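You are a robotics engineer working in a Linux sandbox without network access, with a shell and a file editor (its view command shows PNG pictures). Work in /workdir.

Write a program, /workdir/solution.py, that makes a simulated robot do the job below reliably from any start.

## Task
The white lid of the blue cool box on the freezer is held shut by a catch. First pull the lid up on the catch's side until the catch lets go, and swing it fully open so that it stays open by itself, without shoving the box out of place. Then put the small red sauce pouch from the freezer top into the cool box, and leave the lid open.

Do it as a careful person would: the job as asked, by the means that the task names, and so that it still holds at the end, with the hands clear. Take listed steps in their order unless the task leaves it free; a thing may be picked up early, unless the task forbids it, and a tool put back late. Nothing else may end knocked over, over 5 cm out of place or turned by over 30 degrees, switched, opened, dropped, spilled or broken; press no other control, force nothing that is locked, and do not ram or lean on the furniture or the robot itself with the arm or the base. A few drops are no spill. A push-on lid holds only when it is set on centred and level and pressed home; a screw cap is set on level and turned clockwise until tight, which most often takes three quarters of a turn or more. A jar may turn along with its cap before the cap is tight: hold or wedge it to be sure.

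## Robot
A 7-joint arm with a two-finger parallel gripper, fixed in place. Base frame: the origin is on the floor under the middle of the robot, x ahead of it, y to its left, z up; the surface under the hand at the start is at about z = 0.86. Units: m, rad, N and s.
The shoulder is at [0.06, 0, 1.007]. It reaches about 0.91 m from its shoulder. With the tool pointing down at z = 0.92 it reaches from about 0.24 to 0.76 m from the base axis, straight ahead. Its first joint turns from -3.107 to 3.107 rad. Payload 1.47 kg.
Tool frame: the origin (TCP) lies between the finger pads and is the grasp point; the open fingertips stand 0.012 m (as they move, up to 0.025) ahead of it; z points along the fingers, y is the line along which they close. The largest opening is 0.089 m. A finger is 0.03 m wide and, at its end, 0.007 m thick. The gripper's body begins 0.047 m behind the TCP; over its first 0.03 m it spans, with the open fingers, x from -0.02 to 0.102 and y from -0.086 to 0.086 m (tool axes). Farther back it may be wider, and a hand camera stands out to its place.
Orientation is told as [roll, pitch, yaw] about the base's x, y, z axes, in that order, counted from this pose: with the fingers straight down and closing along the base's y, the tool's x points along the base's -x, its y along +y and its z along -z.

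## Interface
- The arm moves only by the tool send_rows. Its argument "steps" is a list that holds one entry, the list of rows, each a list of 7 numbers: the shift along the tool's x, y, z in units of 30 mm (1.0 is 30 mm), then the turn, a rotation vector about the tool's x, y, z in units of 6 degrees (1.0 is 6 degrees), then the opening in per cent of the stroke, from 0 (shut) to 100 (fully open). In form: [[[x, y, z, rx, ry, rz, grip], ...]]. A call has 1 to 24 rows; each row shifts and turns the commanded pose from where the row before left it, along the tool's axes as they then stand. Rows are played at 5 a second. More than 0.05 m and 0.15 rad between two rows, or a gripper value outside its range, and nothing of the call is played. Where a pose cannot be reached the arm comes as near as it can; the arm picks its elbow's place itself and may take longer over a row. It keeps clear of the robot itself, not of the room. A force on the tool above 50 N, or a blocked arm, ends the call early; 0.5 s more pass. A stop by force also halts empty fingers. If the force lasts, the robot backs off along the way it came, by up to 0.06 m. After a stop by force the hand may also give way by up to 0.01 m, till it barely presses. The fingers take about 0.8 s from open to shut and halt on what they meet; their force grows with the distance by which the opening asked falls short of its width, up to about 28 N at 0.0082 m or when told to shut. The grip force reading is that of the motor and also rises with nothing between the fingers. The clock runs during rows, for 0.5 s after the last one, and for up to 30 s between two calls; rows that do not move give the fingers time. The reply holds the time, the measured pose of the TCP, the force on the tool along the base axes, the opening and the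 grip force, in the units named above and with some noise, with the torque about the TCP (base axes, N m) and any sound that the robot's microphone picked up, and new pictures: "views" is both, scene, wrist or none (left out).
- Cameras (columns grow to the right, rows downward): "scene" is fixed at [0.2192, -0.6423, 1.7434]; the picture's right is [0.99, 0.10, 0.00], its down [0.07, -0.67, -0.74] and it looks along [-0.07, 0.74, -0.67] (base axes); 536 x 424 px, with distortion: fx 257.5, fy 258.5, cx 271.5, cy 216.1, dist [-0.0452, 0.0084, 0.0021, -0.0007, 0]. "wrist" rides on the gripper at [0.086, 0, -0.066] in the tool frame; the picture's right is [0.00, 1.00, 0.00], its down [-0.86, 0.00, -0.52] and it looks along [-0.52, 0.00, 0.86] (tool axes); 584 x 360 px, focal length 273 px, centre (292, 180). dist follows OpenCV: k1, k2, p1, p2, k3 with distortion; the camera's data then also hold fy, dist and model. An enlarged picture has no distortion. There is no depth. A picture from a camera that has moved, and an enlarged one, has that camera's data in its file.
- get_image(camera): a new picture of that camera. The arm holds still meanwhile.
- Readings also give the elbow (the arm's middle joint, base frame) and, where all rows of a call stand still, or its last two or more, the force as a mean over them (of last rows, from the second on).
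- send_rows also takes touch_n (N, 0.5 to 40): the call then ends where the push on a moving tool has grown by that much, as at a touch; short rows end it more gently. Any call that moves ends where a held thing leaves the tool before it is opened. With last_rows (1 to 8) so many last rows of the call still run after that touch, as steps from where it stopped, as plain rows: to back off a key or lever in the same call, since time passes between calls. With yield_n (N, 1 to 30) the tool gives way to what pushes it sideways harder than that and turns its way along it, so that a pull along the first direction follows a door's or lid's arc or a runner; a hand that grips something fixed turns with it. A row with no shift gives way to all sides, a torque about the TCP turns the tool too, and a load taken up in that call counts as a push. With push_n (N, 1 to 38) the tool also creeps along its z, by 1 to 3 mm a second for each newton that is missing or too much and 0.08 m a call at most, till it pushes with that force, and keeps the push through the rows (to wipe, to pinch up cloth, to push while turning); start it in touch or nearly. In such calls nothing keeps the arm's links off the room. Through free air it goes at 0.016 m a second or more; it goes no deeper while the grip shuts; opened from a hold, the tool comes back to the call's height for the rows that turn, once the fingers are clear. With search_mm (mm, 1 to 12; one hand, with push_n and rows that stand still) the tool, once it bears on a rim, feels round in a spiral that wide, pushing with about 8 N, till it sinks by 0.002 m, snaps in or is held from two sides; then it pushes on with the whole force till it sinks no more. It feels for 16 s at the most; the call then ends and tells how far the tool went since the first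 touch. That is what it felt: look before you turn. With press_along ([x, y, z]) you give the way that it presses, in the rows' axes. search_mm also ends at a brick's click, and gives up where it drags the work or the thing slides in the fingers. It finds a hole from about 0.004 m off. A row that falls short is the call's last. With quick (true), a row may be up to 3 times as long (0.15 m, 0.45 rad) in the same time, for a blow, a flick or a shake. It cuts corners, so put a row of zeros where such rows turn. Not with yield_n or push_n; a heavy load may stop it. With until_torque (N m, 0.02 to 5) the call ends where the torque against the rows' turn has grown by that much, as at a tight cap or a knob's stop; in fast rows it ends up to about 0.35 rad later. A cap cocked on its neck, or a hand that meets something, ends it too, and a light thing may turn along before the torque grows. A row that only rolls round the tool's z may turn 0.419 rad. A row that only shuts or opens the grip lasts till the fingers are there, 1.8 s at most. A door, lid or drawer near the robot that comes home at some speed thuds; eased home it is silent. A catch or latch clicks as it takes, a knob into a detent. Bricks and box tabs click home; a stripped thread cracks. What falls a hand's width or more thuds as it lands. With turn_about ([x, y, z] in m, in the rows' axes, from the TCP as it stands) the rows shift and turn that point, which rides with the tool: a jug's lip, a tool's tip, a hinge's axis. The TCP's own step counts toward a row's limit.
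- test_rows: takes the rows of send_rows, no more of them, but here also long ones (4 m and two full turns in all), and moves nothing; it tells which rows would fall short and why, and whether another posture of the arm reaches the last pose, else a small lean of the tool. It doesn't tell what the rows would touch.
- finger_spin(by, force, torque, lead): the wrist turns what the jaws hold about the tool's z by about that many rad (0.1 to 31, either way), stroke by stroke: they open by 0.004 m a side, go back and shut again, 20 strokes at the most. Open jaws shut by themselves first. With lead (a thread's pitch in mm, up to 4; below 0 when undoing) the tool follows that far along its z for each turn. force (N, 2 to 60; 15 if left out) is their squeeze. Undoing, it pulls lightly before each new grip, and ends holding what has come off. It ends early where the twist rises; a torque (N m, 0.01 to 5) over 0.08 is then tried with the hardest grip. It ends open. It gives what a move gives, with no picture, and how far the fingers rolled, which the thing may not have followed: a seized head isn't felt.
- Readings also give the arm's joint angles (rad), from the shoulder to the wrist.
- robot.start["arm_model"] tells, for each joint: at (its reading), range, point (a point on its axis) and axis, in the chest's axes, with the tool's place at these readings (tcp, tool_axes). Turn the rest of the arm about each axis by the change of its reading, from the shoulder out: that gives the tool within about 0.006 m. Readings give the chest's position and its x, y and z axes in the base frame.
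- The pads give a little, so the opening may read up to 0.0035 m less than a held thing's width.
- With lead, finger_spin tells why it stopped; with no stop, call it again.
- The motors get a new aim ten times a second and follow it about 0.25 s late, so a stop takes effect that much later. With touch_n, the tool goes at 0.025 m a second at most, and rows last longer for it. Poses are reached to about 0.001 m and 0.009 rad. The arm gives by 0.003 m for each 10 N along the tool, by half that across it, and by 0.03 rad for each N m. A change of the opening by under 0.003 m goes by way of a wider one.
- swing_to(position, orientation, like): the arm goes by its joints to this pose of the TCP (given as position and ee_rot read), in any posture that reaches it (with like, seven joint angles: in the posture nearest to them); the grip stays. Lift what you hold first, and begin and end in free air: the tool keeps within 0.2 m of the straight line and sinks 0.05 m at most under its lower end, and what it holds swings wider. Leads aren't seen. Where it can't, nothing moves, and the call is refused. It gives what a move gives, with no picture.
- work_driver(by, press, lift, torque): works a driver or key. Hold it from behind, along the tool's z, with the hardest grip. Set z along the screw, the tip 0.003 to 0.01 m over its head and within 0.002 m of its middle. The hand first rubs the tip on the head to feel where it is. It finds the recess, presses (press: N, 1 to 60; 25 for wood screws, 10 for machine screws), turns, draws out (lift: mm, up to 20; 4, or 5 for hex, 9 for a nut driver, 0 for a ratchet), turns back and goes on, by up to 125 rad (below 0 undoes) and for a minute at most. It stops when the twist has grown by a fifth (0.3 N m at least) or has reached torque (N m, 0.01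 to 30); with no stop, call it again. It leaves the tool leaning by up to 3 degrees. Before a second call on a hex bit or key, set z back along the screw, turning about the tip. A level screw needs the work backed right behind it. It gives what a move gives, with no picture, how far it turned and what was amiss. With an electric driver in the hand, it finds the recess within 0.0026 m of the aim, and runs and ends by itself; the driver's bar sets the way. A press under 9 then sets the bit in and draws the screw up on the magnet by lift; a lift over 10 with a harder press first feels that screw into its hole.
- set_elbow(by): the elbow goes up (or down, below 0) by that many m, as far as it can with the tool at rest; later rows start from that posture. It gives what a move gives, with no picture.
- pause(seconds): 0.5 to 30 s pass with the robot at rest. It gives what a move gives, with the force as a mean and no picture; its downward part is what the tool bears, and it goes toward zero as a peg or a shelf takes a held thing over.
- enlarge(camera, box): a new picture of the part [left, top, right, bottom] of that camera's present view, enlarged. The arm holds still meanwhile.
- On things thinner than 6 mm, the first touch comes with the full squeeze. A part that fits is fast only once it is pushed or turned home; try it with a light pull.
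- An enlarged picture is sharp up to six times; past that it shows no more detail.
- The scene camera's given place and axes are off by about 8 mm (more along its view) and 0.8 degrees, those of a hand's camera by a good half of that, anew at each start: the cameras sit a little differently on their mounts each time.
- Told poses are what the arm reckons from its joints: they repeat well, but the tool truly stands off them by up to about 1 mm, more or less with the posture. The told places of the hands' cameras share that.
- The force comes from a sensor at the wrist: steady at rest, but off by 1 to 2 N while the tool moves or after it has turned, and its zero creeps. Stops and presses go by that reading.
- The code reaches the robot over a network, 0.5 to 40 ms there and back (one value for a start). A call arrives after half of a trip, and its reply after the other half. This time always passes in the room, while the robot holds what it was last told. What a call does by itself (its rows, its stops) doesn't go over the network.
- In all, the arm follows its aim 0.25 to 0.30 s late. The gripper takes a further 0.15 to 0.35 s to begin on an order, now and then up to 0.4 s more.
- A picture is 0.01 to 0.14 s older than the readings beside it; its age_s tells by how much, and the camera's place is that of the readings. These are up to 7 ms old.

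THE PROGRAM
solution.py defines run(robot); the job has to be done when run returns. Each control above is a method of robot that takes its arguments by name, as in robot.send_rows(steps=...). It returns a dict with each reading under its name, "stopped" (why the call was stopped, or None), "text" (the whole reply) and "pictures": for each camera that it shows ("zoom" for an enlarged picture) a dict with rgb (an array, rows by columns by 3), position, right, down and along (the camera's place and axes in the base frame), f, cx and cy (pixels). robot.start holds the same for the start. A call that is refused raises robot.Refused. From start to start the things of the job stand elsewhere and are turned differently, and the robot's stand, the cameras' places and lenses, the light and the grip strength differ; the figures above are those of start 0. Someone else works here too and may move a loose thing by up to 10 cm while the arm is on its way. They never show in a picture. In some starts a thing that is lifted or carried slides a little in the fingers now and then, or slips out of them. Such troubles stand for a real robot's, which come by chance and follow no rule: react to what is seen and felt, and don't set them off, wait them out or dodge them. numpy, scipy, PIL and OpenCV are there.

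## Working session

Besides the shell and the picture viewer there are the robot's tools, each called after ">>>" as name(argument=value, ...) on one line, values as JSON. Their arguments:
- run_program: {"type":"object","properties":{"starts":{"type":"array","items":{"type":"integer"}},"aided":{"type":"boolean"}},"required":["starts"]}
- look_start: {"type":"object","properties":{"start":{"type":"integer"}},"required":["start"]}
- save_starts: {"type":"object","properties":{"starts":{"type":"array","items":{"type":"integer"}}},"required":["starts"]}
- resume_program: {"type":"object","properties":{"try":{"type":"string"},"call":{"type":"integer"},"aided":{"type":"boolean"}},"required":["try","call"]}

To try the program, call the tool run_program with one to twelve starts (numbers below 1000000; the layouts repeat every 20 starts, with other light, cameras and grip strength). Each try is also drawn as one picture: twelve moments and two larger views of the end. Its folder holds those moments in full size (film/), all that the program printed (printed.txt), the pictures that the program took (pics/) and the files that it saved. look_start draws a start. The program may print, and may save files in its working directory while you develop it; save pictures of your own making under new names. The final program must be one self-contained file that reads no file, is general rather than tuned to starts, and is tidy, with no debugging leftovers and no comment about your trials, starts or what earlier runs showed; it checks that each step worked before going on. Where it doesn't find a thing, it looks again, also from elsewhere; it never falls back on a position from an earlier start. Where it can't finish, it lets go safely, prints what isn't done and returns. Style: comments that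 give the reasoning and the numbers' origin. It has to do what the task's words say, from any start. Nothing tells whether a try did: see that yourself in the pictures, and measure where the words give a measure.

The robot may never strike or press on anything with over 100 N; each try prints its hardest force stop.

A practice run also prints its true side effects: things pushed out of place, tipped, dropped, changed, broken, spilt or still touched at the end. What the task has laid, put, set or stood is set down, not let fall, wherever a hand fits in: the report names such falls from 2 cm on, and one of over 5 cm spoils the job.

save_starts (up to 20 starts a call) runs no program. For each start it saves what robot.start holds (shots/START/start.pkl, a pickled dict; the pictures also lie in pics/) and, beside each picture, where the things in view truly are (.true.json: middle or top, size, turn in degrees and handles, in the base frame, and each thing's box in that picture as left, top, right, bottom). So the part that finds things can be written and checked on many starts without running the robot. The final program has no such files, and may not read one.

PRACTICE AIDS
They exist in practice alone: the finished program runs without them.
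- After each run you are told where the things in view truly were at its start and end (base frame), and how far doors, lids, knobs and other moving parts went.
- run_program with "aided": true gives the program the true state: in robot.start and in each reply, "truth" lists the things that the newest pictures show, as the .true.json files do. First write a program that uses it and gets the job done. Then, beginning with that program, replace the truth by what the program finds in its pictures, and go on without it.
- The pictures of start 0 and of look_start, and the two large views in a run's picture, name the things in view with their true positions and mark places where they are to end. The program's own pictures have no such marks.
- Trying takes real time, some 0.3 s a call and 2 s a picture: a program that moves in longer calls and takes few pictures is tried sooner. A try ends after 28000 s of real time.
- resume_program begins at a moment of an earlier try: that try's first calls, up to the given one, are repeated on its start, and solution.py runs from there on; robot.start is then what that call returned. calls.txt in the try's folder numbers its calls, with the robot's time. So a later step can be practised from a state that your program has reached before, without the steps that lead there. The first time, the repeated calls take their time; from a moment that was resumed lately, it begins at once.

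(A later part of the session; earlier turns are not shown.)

```bash
cd /workdir; ls; ls runs; cat build.sh; cat src/a_head.py
```

```text
__pycache__
build.sh
dev
pics
runs
shots
solution.py
src
start0
002_start1
003_start0
004_start0
005_start0
006_start12
007_start1
007_start13
007_start15
007_start19
007_start3
007_start4
007_start5
007_start8
#!/bin/bash
# usage: build.sh [extra files...]
cd /workdir; cat src/a_head.py src/b_sight.py src/c_arm.py "$@" > solution.py; python3 -m py_compile solution.py
"""Open the cool box by the tab of its lid, then stand the red sauce pouch inside it.

The box and the pouch are located by fitting their shapes to the blue and the red in the
pictures. Every move is first played on a model of the arm and checked for room. The last
millimetres to the lid's tab and to the box's floor are found by touch.
"""
from itertools import product

import cv2
import numpy as np
from scipy import ndimage
from scipy.optimize import least_squares
from scipy.spatial.transform import Rotation

TOP_Z = 0.86                # the freezer top, from the robot's description
UP = np.array([0.0, 0.0, 1.0])
TOOL_DOWN = np.diag([-1.0, 1.0, -1.0])      # the tool's axes where ee_rot reads zero

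# The cool box, measured by triangulation, in its own frame: origin on the freezer top under
# its middle, x along the hinge, y from the catch toward the hinge, z up.
BOX_FOOT = (0.176, 0.121, 0.030)    # half length, half depth and corner radius at the foot
BOX_BAND = (0.1855, 0.128, 0.037)   # the same at the white band under the rim
BAND_Z, RIM_Z, LID_Z = 0.254, 0.290, 0.363      # band's lower edge, rim, top of the shut lid
BLUE_RIM = (0.170, 0.113, 0.025)    # the blue strip on the rim, which the shut lid hides
CAVITY = (0.158, 0.102)             # half sizes inside, taken halfway down the tapered liner
FLOOR_Z = 0.035                     # the floor inside
HINGE = np.array([0.0, 0.130, 0.291])
LID_OPEN = np.radians(105)          # where the lid rests against its stop

# The pouch's outline, fitted to pictures from all round: height, half width, half thickness.
POUCH_RINGS = ((0.002, 0.033, 0.018), (0.025, 0.031, 0.018),
               (0.105, 0.042, 0.004), (0.118, 0.037, 0.002))

# The hand, in the tool frame, from the robot's description.
STROKE = 0.089
TIP = 0.025                         # the shut fingertips stand this far ahead of the TCP
CAMERA_AT = np.array([0.086, 0.0, -0.066])
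CAMERA_AXES = np.array([[0.0, 1.0, 0.0], [-0.855, 0.0, -0.518], [-0.518, 0.0, 0.855]]).T


class Stuck(Exception):
    """A step cannot be finished; the text says why."""


# ---------------------------------------------------------------- geometry

def unit(v):
    v = np.asarray(v, float)
    return v / np.linalg.norm(v)


def turn(axis, angle):
    return Rotation.from_rotvec(unit(axis) * angle).as_matrix()


def rotvec(R):
    return Rotation.from_matrix(R).as_rotvec()


def frame(z, x):
    """Axes with z as given and x as near as can be to the one given."""
    z = unit(z)
    x = unit(np.asarray(x, float) - z * np.dot(z, x))
    return np.column_stack([x, np.cross(z, x), z])


def ring(shape, z):
    """Points round a level rectangle with rounded corners, about 1 cm apart."""
    a, b, r = shape
    arcs = []
    for k, (sx, sy) in enumerate(((1, 1), (-1, 1), (-1, -1), (1, -1))):
        t = (k + np.linspace(0, 1, 7)) * np.pi / 2
        arcs.append(np.column_stack([sx * (a - r) + r * np.cos(t), sy * (b - r) + r * np.sin(t)]))
    sides = [np.linspace(arcs[k][-1], arcs[(k + 1) % 4][0], 24) for k in range(4)]
    xy = np.vstack(arcs + sides)
    return np.column_stack([xy, np.full(len(xy), z)])


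def block_points(low, high, step=0.022):
    """A grid of points that fills a block."""
    axes = [np.linspace(a, b, int(np.ceil((b - a) / step)) + 1) for a, b in zip(low, high)]
    return np.array(list(product(*axes)))


def block_distance(points, low, high):
    """Signed distance from each point to a block."""
    d = np.maximum(np.subtract(low, points), np.subtract(points, high))
    return np.linalg.norm(np.maximum(d, 0), axis=-1) + np.minimum(d.max(-1), 0)


class Place:
    """Where a thing is: its origin and its axes in the base frame."""

    def __init__(self, origin, axes):
        self.origin, self.axes = np.asarray(origin, float), axes

    def to_base(self, points):
        return np.asarray(points, float) @ self.axes.T + self.origin

    def to_own(self, points):
        return (np.asarray(points, float) - self.origin) @ self.axes


class Box(Place):
    def __init__(self, x, y, yaw):
        super().__init__([x, y, TOP_Z], turn(UP, yaw))
        self.numbers = np.array([x, y, yaw])

    def contains(self, point):
        x, y, z = self.to_own(point)
        return abs(x) < BOX_BAND[0] and abs(y) < BOX_BAND[1] and z < RIM_Z


class Pouch(Place):
    """Own frame: origin in the middle of its foot, x across its width, z toward its seal."""

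    # Each ring is a lens: pointed at the side seams, thickest in the middle.
    POINTS = np.array([(a * u, b * v, z) for z, a, b in POUCH_RINGS
                       for u, v in ((1, 0), (0.55, 0.75), (0, 1), (-0.55, 0.75),
                                    (-1, 0), (-0.55, -0.75), (0, -1), (0.55, -0.75))])
    MIDDLE = np.array([0.0, 0.0, 0.06])

    def __init__(self, x, y, yaw, lying, ground=TOP_Z):
        """x and y are those of its middle. Lying on a face, its wedge tips it by 9 degrees."""
        axes = turn(UP, yaw) @ turn([1, 0, 0], np.radians(99) if lying else 0.0)
        depth = ((self.POINTS - self.MIDDLE) @ axes[2]).min()
        self.middle = np.array([x, y, ground - depth + (0.0 if lying else 0.002)])
        super().__init__(self.middle - axes @ self.MIDDLE, axes)
        self.numbers, self.lying, self.ground = np.array([x, y, yaw]), lying, ground
```

```bash
cd /workdir; cat src/b_sight.py
```

```text
# ---------------------------------------------------------------- pictures

class Picture:
    """A picture with its camera, and its blue and red parts."""

    def __init__(self, data):
        self.position = np.asarray(data["position"], float)
        self.axes = np.column_stack([data["right"], data["down"], data["along"]])
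        self.f = float(data["f"])
        self.centre = np.array([data["cx"], data["cy"]], float)
        rgb = np.ascontiguousarray(data["rgb"])
        if data.get("dist") is not None:
            lens = np.array([[self.f, 0, data["cx"]], [0, data.get("fy", self.f), data["cy"]],
                             [0, 0, 1]])
            plain = lens.copy()
            plain[1, 1] = self.f
            rgb = cv2.undistort(rgb, lens, np.asarray(data["dist"], float), None, plain)
        self.size = np.array(rgb.shape[1::-1])

        # Freezer, walls and lid are grey or white, so their median colour is the cast.
        image = cv2.GaussianBlur(rgb.astype(np.float32), (0, 0), 0.8)
        sample = image[::4, ::4].reshape(-1, 3)
        low, high = sample.min(1), sample.max(1)
        grey = sample[(low > 70) & (high < 250) & (high < 1.35 * low)]
        if len(grey) > 200:
            image /= np.median(grey / grey.mean(1, keepdims=True), axis=0)
        r, g, b = np.moveaxis(image, 2, 0)

        # A patch needs a strongly coloured core and reaches as far as the weaker limit, which
        # lies just over what box and pouch reflect onto the freezer (0.08 and 0.04).
        blueness = (b - r) / (b + r + 20)
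        self.blue = ndimage.binary_propagation(
            ndimage.binary_opening(blueness > 0.22), mask=blueness > 0.11)
        # Any leaning to yellow or violet counts against red: that leaves out card and wood.
        redness = (r - g - np.maximum(g - b, 0) - 0.5 * np.maximum(b - g, 0)) / (r + g + 20)
        self.red = ndimage.binary_propagation(redness > 0.16, mask=redness > 0.065)

        # An outline that borders on the black fingers or on the frame is not the thing's own.
        black = ndimage.binary_opening((image.max(2) < 62) & ~self.blue & ~self.red, iterations=3)
        self.hidden = ndimage.binary_dilation(black, iterations=5, border_value=1)

    def project(self, points):
        """Pixel places and depths of points in the base frame."""
        q = (points - self.position) @ self.axes
        return self.centre + self.f * q[..., :2] / np.maximum(q[..., 2:], 1e-3), q[..., 2]

    def ray(self, pixel):
        return unit(self.axes @ np.append((pixel - self.centre) / self.f, 1.0))

    def read(self, mask, points):
        """The mask's value where each point appears, and whether the point is in view."""
        pixels, depth = self.project(points)
        seen = (depth > 0.02) & (pixels >= 0).all(-1) & (pixels < self.size).all(-1)
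        index = np.clip(pixels, 0, self.size - 1).astype(int)
        return mask[index[..., 1], index[..., 0]] & seen, seen


def pixels_of(mask):
    return np.column_stack([columns, rows]) + 0.5


# ---------------------------------------------------------------- finding the box

BLUE_BODY = np.vstack(np.linspace(ring(BOX_FOOT, 0.0), ring(BOX_BAND, BAND_Z), 6))
WHITE_TOP = np.vstack([ring(BOX_BAND, BAND_Z), ring(BOX_BAND, RIM_Z)])


def wall_patches():
    """The four blue walls cut into patches: their middles, and normals as long as their areas."""
    middles, normals = [], []
    for height, side in product((np.arange(5) + 0.5) / 5, (1, -1)):
        a, b, _ = np.array(BOX_FOOT) + height * np.subtract(BOX_BAND, BOX_FOOT)
        for u in (np.arange(7) - 3) / 3.6:
            middles.append([u * a, side * b, height * BAND_Z])
            normals.append([0, side * 2 * a / 7 * BAND_Z / 5, 0])
        for u in (np.arange(5) - 2) / 2.6:
            middles.append([side * a, u * b, height * BAND_Z])
            normals.append([side * 2 * b / 5 * BAND_Z / 5, 0, 0])
    return np.array(middles), np.array(normals)


WALL_MIDDLES, WALL_NORMALS = wall_patches()


def blue_agreement(picture, places, yaw):
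    """For boxes at these places: the wall area in pixels that is blue, and that which is not."""
    axes = turn(UP, yaw)
    origins = np.column_stack([places, np.full(len(places), TOP_Z)])
    points = origins[:, None] + WALL_MIDDLES @ axes.T
    blue, seen = picture.read(picture.blue, points)
    covered, _ = picture.read(picture.hidden, points)
    to_camera = picture.position - points
    depth = np.maximum(-to_camera @ picture.axes[:, 2], 0.05)
    facing = np.maximum((to_camera * (WALL_NORMALS @ axes.T)).sum(-1), 0)
    area = seen * facing * picture.f ** 2 / depth ** 3
    return (area * blue).sum(1), (area * ~(blue | covered)).sum(1)


def blue_score(pictures, places, yaw):
    """How well the walls of boxes at these places cover the blue of all pictures."""
    score = np.zeros(len(places))
    for picture in pictures:
        hit, miss = blue_agreement(picture, places, yaw)
        # A miss counts half, as the arm may be in the way. Scaled by each picture's own blue,
        # a far view has nearly as much say as a near one.
        score += (hit - 0.5 * miss) / (picture.blue.sum() + 3000)
    return score


def search_box(pictures, middle, spread, yaws):
    """For each turn the best place on a 3 cm grid, refined to 1 cm; the best boxes first."""
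    found = []
    for yaw in yaws:
        best = middle
        for offsets in (np.arange(-spread, spread + 0.01, 0.03), np.arange(-4, 5) * 0.01):
            places = np.array(list(product(offsets, offsets))) + best
            score = blue_score(pictures, places, yaw)
            best = places[score.argmax()]
        found.append((score.max(), Box(*best, yaw)))
    return [box for _, box in sorted(found, key=lambda entry: -entry[0])]


def outline_distance(picture, points, pixels):
    """Signed distance in pixels from the outline of a convex body given by dense points."""
    corners, depth = picture.project(points)
    corners = corners[depth > 0.02]
    if len(corners) < 3:
        return np.full(len(pixels), 1e3)
    hull = corners[cv2.convexHull(corners.astype(np.float32), returnPoints=False)[:, 0]]
    edges = np.roll(hull, -1, axis=0) - hull
    normals = edges[:, ::-1] * [1, -1] / (np.linalg.norm(edges, axis=1, keepdims=True) + 1e-9)
    return (pixels @ normals.T - (normals * hull).sum(1)).max(1)


def fit_box(pictures, box):
    """Slide the box until its blue body, less what its white top hides, matches the blue edges.

    Returns the box and the smallest share of any picture's edge that lies within 4 pixels.
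    """
    edges = []
    for picture in pictures:
        edge = picture.blue & ~ndimage.binary_erosion(picture.blue) & ~picture.hidden
        pixels = pixels_of(edge)
        edges.append(pixels[::len(pixels) // 250 + 1])

    def misses(numbers):
        guess = Box(*numbers)
        return [np.maximum(outline_distance(picture, guess.to_base(BLUE_BODY), pixels),
                           -outline_distance(picture, guess.to_base(WHITE_TOP), pixels))
                for picture, pixels in zip(pictures, edges)]

    def residuals(numbers):
        # The weak pull toward the first guess holds whatever the edges in view leave free.
        return np.concatenate(misses(numbers) + [(numbers - box.numbers) / [0.02, 0.02, 0.1]])

    numbers = box.numbers
    for scale in (6.0, 2.0):
        numbers = least_squares(residuals, numbers, loss="cauchy", f_scale=scale,
                                x_scale=[0.01, 0.01, 0.05], max_nfev=25).x
    shares = [np.mean(np.abs(miss) < 4) if len(miss) > 30 else 0.0 for miss in misses(numbers)]
    return Box(*numbers), min(shares)


def box_is_there(picture, box):
    """A good part of the walls is in view (a fiftieth of the picture), and it is mostly blue."""
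    hit, miss = blue_agreement(picture, box.numbers[None, :2], box.numbers[2])
    return hit[0] > 4000 and hit[0] > 3 * miss[0]


def rim_shows(picture, box):
    """Whether the blue strip is seen along the hinge side of the rim, so that the lid is up."""
    strip = np.linspace([-0.13, BLUE_RIM[1], RIM_Z], [0.13, BLUE_RIM[1], RIM_Z], 20)
    blue, seen = picture.read(ndimage.binary_dilation(picture.blue, iterations=7),
                              box.to_base(strip))
    return seen.sum() >= 6 and blue.sum() > 0.6 * seen.sum()


# ---------------------------------------------------------------- finding the pouch

COMPASS = np.array([(np.cos(a), np.sin(a)) for a in np.arange(24) * np.pi / 12])


class Sighting:
    """A red patch in a picture, kept as how far it reaches in each of 24 directions.

    That describes its convex hull, which the pouch's white label and yellow print don't change.
    """

    def __init__(self, picture, pixels, ground):
        self.picture, self.area = picture, len(pixels)
        extents = pixels @ COMPASS.T
        self.extent = extents.max(0)
        outermost = pixels[extents.argmax(0)].astype(int)
        self.own = ~picture.hidden[outermost[:, 1], outermost[:, 0]]
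        # A first place for it: on its ray, between a standing and a lying pouch's middle.
        self.ray = picture.ray((pixels.min(0) + pixels.max(0)) / 2)
        self.range = (ground + 0.045 - picture.position[2]) / min(self.ray[2], -1e-3)
        self.point = picture.position + self.range * self.ray
        self.span = (self.extent[:12] + self.extent[12:]).max() * self.range / picture.f

    def misses(self, pouch):
        """By how many millimetres the pouch's outline misses the patch in each direction."""
        pixels, depth = self.picture.project(pouch.to_base(Pouch.POINTS))
        miss = ((pixels @ COMPASS.T).max(0) - self.extent) * depth.mean() / self.picture.f * 1000
        # Where the patch is cut off, the pouch may reach farther, but not less far.
        return np.where(self.own, miss, np.minimum(miss, 0))


def sightings(picture, ground=TOP_Z):
    """The red patches that could be the pouch by their size and place, the largest first."""
    labels, count = ndimage.label(ndimage.binary_dilation(picture.red, iterations=4))
    found = [Sighting(picture, pixels_of((labels == k) & picture.red), ground)
             for k in range(1, count + 1)]
    # The pouch spans 0.08 to 0.15 m, less when partly hidden; 0.9 m is the arm's reach.
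    found = [s for s in found if s.area >= 12 and s.range > 0 and 0.03 < s.span < 0.26
             and np.hypot(*s.point[:2]) < 0.9]
    return sorted(found, key=lambda s: -s.area * s.range ** 2)


def fit_pouch(seen, ground=TOP_Z):
    """The pouch, standing or lying, that best matches the sightings, and its mean miss in mm."""
    fits = []
    for lying, yaws in ((False, np.arange(4) * np.pi / 4), (True, np.arange(6) * np.pi / 3)):
        def residuals(numbers):
            pouch = Pouch(*numbers, lying, ground)
            return np.concatenate([s.misses(pouch) for s in seen])

        for yaw in yaws:
            fit = least_squares(residuals, [*seen[-1].point[:2], yaw], loss="soft_l1",
                                f_scale=2.0, x_scale=[0.01, 0.01, 0.2], max_nfev=25)
            fits.append((fit.cost, np.abs(fit.fun).mean(), Pouch(*fit.x, lying, ground)))
    _, miss, pouch = min(fits, key=lambda fit: fit[0])
    return pouch, miss
```

```bash
cd /workdir; cat src/c_arm.py; cat dev/wrap.py; ls dev src
```

```text
# ---------------------------------------------------------------- the arm and the room

# The rigid part of the hand, measured in enlarged pictures: body, its thicker back, the block
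# opposite the camera, the camera, its stalk, and the knob on the flange.
HAND_BODY = np.vstack([
    block_points((-0.027, -0.052, -0.09), (0.027, 0.052, -0.047)),
    block_points((-0.038, -0.050, -0.15), (0.038, 0.050, -0.11)),
    block_points((-0.056, -0.020, -0.12), (-0.036, 0.020, -0.08)),
    block_points((0.075, -0.014, -0.10), (0.105, 0.014, -0.063)),
    [(0.06, 0, -0.115), (0, -0.056, -0.167), (0, 0.056, -0.167)]])


def hand_points(gap):
    """Points that outline the hand at this opening. The fingers draw back as they open."""
    share = gap / STROKE
    tip = TIP - 0.013 * share ** 2.5
    finger = block_points((-0.016, gap / 2, tip - 0.044), (0.016, gap / 2 + 0.012, tip))
    knuckle = np.array([0.0, 0.053 + 0.4 * gap, -0.04 - 0.026 * share ** 2])
    link = np.linspace((0, gap / 2 + 0.014, tip - 0.044), knuckle, 3)
    side = np.vstack([finger, link, [knuckle - (0, 0, 0.015)]])
    return np.vstack([HAND_BODY, side, side * [1, -1, 1]])


class Room:
    """What a move has to keep clear of: a level, the box with lid and handle, and the pouch."""

    def __init__(self, level, box=None, lid_open=False, pouch=None):
        self.level, self.box, self.lid_open, self.pouch = level, box, lid_open, pouch

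    def distance(self, points):
        distance = points[:, 2] - self.level
        if self.pouch is not None:
            distance = np.minimum(distance, block_distance(
                self.pouch.to_own(points), (-0.042, -0.018, 0), (0.042, 0.018, 0.12)))
        if self.box is not None:
            own = self.box.to_own(points)
            a, b, _ = BOX_BAND
            # The carrying handle hangs folded back, round the hinge side.
            body = np.minimum(block_distance(own, (-a, -b, -1), (a, b, RIM_Z)),
                              block_distance(own, (-0.205, -0.02, 0.2), (0.205, 0.19, 0.26)))
            if self.lid_open:
                body = np.maximum(body, -block_distance(own, (-CAVITY[0], -CAVITY[1], -1),
                                                        (*CAVITY, 2)))
                own = (own - HINGE) @ turn([-1, 0, 0], LID_OPEN) + HINGE
            lid = block_distance(own, (-a, -b - 0.01, RIM_Z), (a, b, LID_Z))
            distance = np.minimum(distance, np.minimum(body, lid))
        return distance


class ArmModel:
    """The arm's kinematics, from the model that the robot hands out at the start."""

    def __init__(self, start):
        model = start["arm_model"]
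        chest = Place(start["chest position"], np.array(start["chest axes"]).T)
        self.zero, self.limits = np.array(model["at"]), np.array(model["range"])
        self.points = chest.to_base(model["point"])
        self.axes = np.array([unit(chest.axes @ axis) for axis in model["axis"]])
        self.tcp = chest.to_base(model["tcp"])
        self.tool = chest.axes @ np.array(model["tool_axes"]).T
        self.shoulder = self.points[0]

    def pose(self, joints):
        """The tool's place and axes, and each joint's point and axis."""
        turns = Rotation.from_rotvec(self.axes * (joints - self.zero)[:, None]).as_matrix()
        R, shift, points, axes = np.eye(3), np.zeros(3), [], []
        for point, axis, joint_turn in zip(self.points, self.axes, turns):
            points.append(R @ point + shift)
            axes.append(R @ axis)
            R = R @ joint_turn
            shift = points[-1] - R @ point
        return R @ self.tcp + shift, R @ self.tool, np.array(points), np.array(axes)

    def solve(self, joints, p, R, free=np.ones(7)):
        """The joints that reach a pose by the least motion, as the robot's rows do; or None."""
        for _ in range(25):
            tcp, tool, points, axes = self.pose(joints)
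            error = np.concatenate([p - tcp, rotvec(R @ tool.T)])
            if np.abs(error).max() < 5e-4:
                return joints
            J = np.vstack([np.cross(axes, tcp - points).T, axes.T]) * free
            step = J.T @ np.linalg.solve(J @ J.T + 1e-4 * np.eye(6), error)
            joints = joints + step / max(1.0, np.abs(step).max() / 0.6)
        return None

    def usable(self, joints):
        """Well inside the joints' ranges, and short of the stretched elbow (2.77 rad)."""
        return (joints is not None and joints[3] < 2.5
                and (joints > self.limits[:, 0] + 0.15).all()
                and (joints < self.limits[:, 1] - 0.15).all())

    def posture(self, p, R):
        """The posture for a pose with the elbow straight up (joint 3 at zero), or None.

        It keeps the arm's links highest above the freezer and the things on it.
        """
        wrist = p - 0.247 * R[:, 2] - self.shoulder
        if np.linalg.norm(wrist) > 0.73:        # upper arm, forearm and wrist offset in a line
            return None
        for roll in (0.0, 1.3, -1.3):
            seed = np.array([np.arctan2(wrist[1], wrist[0]), -0.2, 0.0, 1.1, roll, 1.1, 0.0])
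            x = self.pose(seed)[1].T @ R[:, 0]
            seed[6] = np.arctan2(x[1], x[0])
            joints = self.solve(seed, p, R, free=np.array([1, 1, 0, 1, 1, 1, 1]))
            if joints is not None:
                joints = (joints + np.pi) % (2 * np.pi) - np.pi
                if self.usable(joints) and abs(joints[4]) < 2.3:
                    return joints
        return None

    def clearance(self, joints, room, hand):
        """The least room left by the hand's points and by balls that fill wrist and forearm."""
        tcp, tool, points, axes = self.pose(joints)
        elbow, wrist = points[3], points[5]
        balls = [(tcp - back * tool[:, 2], 0.042) for back in (0.18, 0.22, 0.26)]
        balls += [((tcp - 0.235 * tool[:, 2] + wrist) / 2, 0.045), (elbow, 0.09)]
        balls += [(wrist + side * axes[5], 0.045) for side in (-0.04, 0.0, 0.04)]
        balls += [(wrist - back * axes[4], 0.06) for back in np.arange(0.07, 0.34, 0.05)]
        middles, radii = zip(*balls)
        return min((room.distance(np.array(middles)) - radii).min(),
                   room.distance(hand @ tool.T + tcp).min())

    def play(self, joints, way, room, hand):
        """The least room along straight moves through the poses (-1 where the arm cannot)."""
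        least = np.inf
        for p, R in steps_through(*self.pose(joints)[:2], way, 0.025, 0.12):
            after = self.solve(joints, p, R)
            # A leap of the joints for so short a step means a posture close to singular.
            if not self.usable(after) or np.abs(after - joints).max() > 0.45:
                return -1.0
            joints = after
            least = min(least, self.clearance(joints, room, hand))
        return least


def steps_through(p, R, way, longest, widest):
    """Poses along straight moves through a list of poses, no farther apart than given."""
    for next_p, next_R in way:
        twist = rotvec(R.T @ next_R)
        count = int(np.ceil(max(np.linalg.norm(next_p - p) / longest,
                                np.linalg.norm(twist) / widest, 1e-6)))
        for share in np.arange(1, count + 1) / count:
            yield p + share * (next_p - p), R @ Rotation.from_rotvec(share * twist).as_matrix()
        p, R = next_p, next_R


def viewing_pose(target, along, distance):
    """The tool's pose in which the hand's camera, upright, looks along a line at the target."""
    along = unit(along)
    right = unit(np.cross(along, UP))
    R = np.column_stack([right, np.cross(along, right), along]) @ CAMERA_AXES.T
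    return target - distance * along - R @ CAMERA_AT, R


class Arm:
    """The robot's controls, in poses of the base frame."""

    def __init__(self, robot):
        self.robot, self.model = robot, ArmModel(robot.start)
        self.opening = min(robot.start["finger_gap"], STROKE)
        self.note(robot.start)

    def note(self, reply, aim=None):
        """Take in a reply. Rows go on from the pose last asked for, if the arm got there."""
        self.reply, self.joints = reply, np.array(reply["joint angles"])
        self.p = np.array(reply["position"])
        self.R = Rotation.from_euler("xyz", reply["ee_rot"]).as_matrix() @ TOOL_DOWN
        if aim is not None and not reply["stopped"] and self.is_at(*aim, 0.005):
            self.p, self.R = aim
        return reply

    def is_at(self, p, R, tolerance):
        return (np.linalg.norm(p - self.p) < tolerance
                and np.linalg.norm(rotvec(self.R.T @ R)) < 8 * tolerance)

    @property
    def gap(self):
        return self.reply["finger_gap"]

    @property
    def hand(self):
        return hand_points(self.opening)

    def rows(self, rows, aim, **options):
        percent = min(100.0, 100 * self.opening / STROKE)
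        steps = [[[*map(float, row), percent] for row in rows]]
        return self.note(self.robot.send_rows(steps=steps, **options), aim)

    def glide(self, way, speed=0.12, **options):
        """Move straight through the poses. Returns why the robot stopped short, or None."""
        poses = list(steps_through(self.p, self.R, way, speed / 5, min(0.12, speed)))
        for first in range(0, len(poses), 24):
            p, R, rows = self.p, self.R, []
            for next_p, next_R in poses[first:first + 24]:
                rows.append([*(R.T @ (next_p - p) / 0.03), *np.degrees(rotvec(R.T @ next_R)) / 6])
                p, R = next_p, next_R
            stopped = self.rows(rows, (p, R), **options)["stopped"]
            if stopped:
                return stopped
            if not self.is_at(p, R, 0.015):
                return "the arm fell short"
        return None

    def shift(self, by, **options):
        return self.glide([(self.p + by, self.R)], **options)

    def fingers(self, opening):
        """Open or shut, and wait for it: the gripper may take 0.75 s to begin."""
        self.opening = opening
        self.rows(np.zeros((4, 6)), (self.p, self.R))

    def force(self):
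        """The force on the tool at rest, where the sensor is steady."""
        reply = self.note(self.robot.pause(seconds=0.6), (self.p, self.R))
        return np.array(reply.get("mean force", reply["ft_force"]))

    def look(self, camera="wrist"):
        """A picture at rest; the short wait makes up for its being older than the readings."""
        if camera == "wrist":
            self.note(self.robot.pause(seconds=0.5), (self.p, self.R))
        return Picture(self.robot.get_image(camera=camera)["pictures"][camera])

    def route(self, goal, room):
        """Postures through which the joints can turn evenly to the goal with room, or None."""
        model, hand = self.model, self.hand
        wanted = min(0.035, *(model.clearance(q, room, hand) - 0.004
                              for q in (self.joints, goal)))

        def detours(joints):
            p, R = model.pose(joints)[:2]
            inward = unit((model.shoulder - p) * [1, 1, 0])
            for by in (-0.08 * R[:, 2], 0.1 * UP + 0.05 * inward, 0.2 * UP + 0.12 * inward):
                via = model.solve(joints, p + by, R)
                if model.usable(via):
                    yield [via]

        def clear(a, b):
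            count = int(np.abs(b - a).max() / 0.06) + 2
            return all(model.clearance(q, room, hand) >= wanted for q in np.linspace(a, b, count))

        options = product([[], *detours(self.joints)], [[], *detours(goal)])
        for first, last in sorted(options, key=lambda vias: len(vias[0] + vias[1])):
            stops = [self.joints, *first, *last, goal]
            if all(clear(a, b) for a, b in zip(stops, stops[1:])):
                return stops
        return None

    def travel(self, goal, room):
        """Go to a posture through free air. Returns whether the arm is there."""
        stops = self.route(goal, room)
        if stops is None:
            return False
        # Short swings leave the robot no freedom to stray from the route that was checked.
        for a, b in zip(stops, stops[1:]):
            for joints in np.linspace(a, b, int(np.abs(b - a).max() / 0.7) + 2)[1:]:
                p, R = self.model.pose(joints)[:2]
                angles = Rotation.from_matrix(R @ TOOL_DOWN).as_euler("xyz")
                try:
                    reply = self.note(self.robot.swing_to(
                        position=p.tolist(), orientation=angles.tolist(), like=joints.tolist()),
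                        (p, R))
                except self.robot.Refused:
                    return False
                if reply["stopped"] or np.abs(self.joints - joints).max() > 0.4:
                    return False
        return True

    def travel_to_first(self, poses, room, margin=0.025):
        """Go to the first of the poses that is in reach and has room. Returns whether one was."""
        for p, R in poses:
            goal = self.model.posture(p, R)
            if (goal is not None and self.model.clearance(goal, room, self.hand) > margin
                    and self.travel(goal, room)):
                return True
        return False


# ======== development wrapper (not part of the program)
import pickle as _pk, time as _time, traceback as _tb
np.set_printoptions(precision=3,suppress=True,linewidth=200)
class _Spy:
    def __init__(s,robot): s._r=robot; s.start=robot.start; s.Refused=robot.Refused; s.n=0; s.truth={}; s._see(robot.start)
    def _see(s,r):
        for t in r.get('truth') or []: s.truth[t['name']]=t
    def __getattr__(s,name):
        f=getattr(s._r,name)
        def g(**kw):
            s.n+=1
            try: r=f(**kw)
            except s.Refused as e:
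                print(' #%d %s REFUSED %s'%(s.n,name,e)); raise
            s._see(r)
            if 'position' in r and name not in('get_image',) and (name!='pause' or r.get('heard')):
                T={t['name']:t for t in r.get('truth') or []}; x=''
                if 'small chilli sauce pouch' in T: t=T['small chilli sauce pouch']; x+=' pouch %s y%s t%s'%(t['centre'],t['yaw'],t['tilt'])
                if 'cool box lid' in T: x+=' lid %s'%T['cool box lid']['now']
                print(' #%d %s t%.1f p%s F%s gap %.4f q%s%s%s%s'%(s.n,name[:5],r['time'],np.array(r['position']),r['ft_force'],r['finger_gap'],np.round(r['joint angles'],1).tolist(),x,' HEARD '+str(r['heard']) if r.get('heard') else '',' STOP '+r['stopped'][:90] if r['stopped'] else ''))
            return r
        return g
_spy=None
def _log(obj,name,fmt):
    f=obj[name] if isinstance(obj,dict) else getattr(obj,name)
    def g(*a,**k):
        t0=_time.process_time(); out=f(*a,**k); print('>> %s (%.1fs)'%(name,_time.process_time()-t0),fmt(out,*a)); return out
    if isinstance(obj,dict): obj[name]=g
    else: setattr(obj,name,g)
def _err(n,name):
    s='%s %.1f'%(n[:2],np.degrees(n[2])); t=_spy.truth.get(name)
    if t: s+=' ERR %s'%np.array([*(n[:2]-t['centre'][:2])*1000,(np.degrees(n[2])-t['yaw']+90)%180-90]).round(1)
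    return s
_log(globals(),'fit_box',lambda o,*a:_err(o[0].numbers,'cool box')+' share %.2f n=%d'%(o[1],len(a[0])))
_log(globals(),'fit_pouch',lambda o,*a:_err(o[0].numbers,'small chilli sauce pouch')+' lying %s miss %.1f n=%d'%(o[0].lying,o[1],len(a[0])))
_run=run
def run(robot):
    global _spy
    _spy=_Spy(robot); _run(_spy)
dev:
base.py
boxshape.py
colour.py
geo.py
hand_meas.py
hull.py
kin.py
m.png
m2.png
mont.py
pshape.py
sc_a.png
sc_b.png
survey.py
t1.py
t2.py
t3.py
t4.py
wr_a.png
wrap.py

src:
a_head.py
b_sight.py
c_arm.py
```

```bash
cd /workdir; cat dev/survey.py; cat dev/t4.py; ls runs/005_start0 runs/006_start12; cat runs/005_start0/calls.txt | head -40; cat shots/0/pics/*scene.true.json | head -c 2500
```

```text
def run(robot):
    a=Arm(robot); out=[robot.start['pictures']]
    def snap():
        robot.pause(seconds=0.5)
        out.append({k:robot.get_image(camera=k)['pictures'][k] for k in ('scene','wrist')})
    a.glide([(np.array([*a.p[:2],1.33]),a.R),(np.array([0.27,0,1.34]),TOOL_DOWN)]); snap()
    for az in (40,-40):
        T=turn(UP,np.radians(az)); print(a.glide([(T@[0.27,0,1.34],T@TOOL_DOWN)],speed=0.2)); snap()
    pickle.dump(out,open('survey.pkl','wb'))
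import pickle
import sys,pickle,json,time; sys.path.insert(0,'dev')
exec(open('src/a_head.py').read()+open('src/b_sight.py').read()+open('src/c_arm.py').read())
np.set_printoptions(precision=2,suppress=True,linewidth=160)
for i in (0,1,3,4,5,6,8,12,15,19):
    s=pickle.load(open(f'shots/{i}/start.pkl','rb')); T={x['name']:x for x in json.load(open(f'shots/{i}/pics/000_scene.true.json'))['things']}
    M=ArmModel(s); b=Box(*T['cool box']['centre'][:2],np.radians(T['cool box']['yaw']))
    for nm,xs in (('+x',1),('-x',-1)):
        R=b.axes@frame([0,1,0],[xs,0,0]); q=M.posture(b.to_base([0,-0.128-0.025-0.07,0.275]),R)
        if q is None: print(i,nm,None); continue
        way=[(b.to_base([0,-0.155,0.275]),R)]
        for th in np.arange(0,91,5):
            k=np.clip((th-20)/60,0,1); Rk=b.axes@frame([0.35*k,1,0.15*k],[xs,0,0])
            way.append((b.to_base(HINGE+turn([-1,0,0],np.radians(th))@[0,-0.255,0])-Rk[:,2]*0.025-0.007*UP,Rk))
        print(i,nm,q,M.clearance(q,Room(0.99,b),hand_points(0)),M.play(q,way,Room(0.99),hand_points(0)),M.play(q,way[1:],Room(0.99,b,True),hand_points(0)))
runs/005_start0:
calls.txt
film
film.png
pics
printed.txt
solution.py

runs/006_start12:
calls.txt
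film
film.png
hand.pkl
pics
pouch.pkl
printed.txt
solution.py
1 3.3 s send_rows
2 4.7 s send_rows
3 7.4 s send_rows
4 8.2 s send_rows
5 8.9 s send_rows
6 9.6 s send_rows
7 10.3 s send_rows
8 11.0 s send_rows
9 11.7 s send_rows
10 12.8 s send_rows
11 14.3 s send_rows
12 15.9 s send_rows
13 17.4 s send_rows
14 18.9 s send_rows
15 20.4 s send_rows
16 21.5 s send_rows
17 22.6 s send_rows
18 23.8 s send_rows
19 25.0 s send_rows
20 26.1 s send_rows
21 27.2 s send_rows
22 28.4 s send_rows
23 29.4 s pause
24 30.4 s pause
25 31.4 s pause
26 33.2 s send_rows
27 35.5 s send_rows
28 37.0 s send_rows
29 37.9 s send_rows
{"time_s": 0.0, "things": [{"name": "cool box lid", "centre": [0.506, 0.277, 1.187], "handles": [[0.506, 0.141, 1.157]], "moves": "turns", "axis": [-1.0, 0.0, -0.01], "pivot": [0.506, 0.408, 1.151], "now": -0.0, "shut_open": [0.0, 105.0], "box": [315, 151, 419, 198]}, {"name": "small chilli sauce pouch", "centre": [0.522, 0.095, 0.92], "size": [0.083, 0.039, 0.12], "yaw": -163.0, "tilt": 0, "foot_top_z": [0.86, 0.98], "box": [349, 238, 373, 261]}, {"name": "cool box", "centre": [0.508, 0.278, 1.005], "size": [0.37, 0.256, 0.288], "yaw": 0.0, "tilt": 1, "foot_top_z": [0.86, 1.151], "box": [311, 189, 415, 248]}]}
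```

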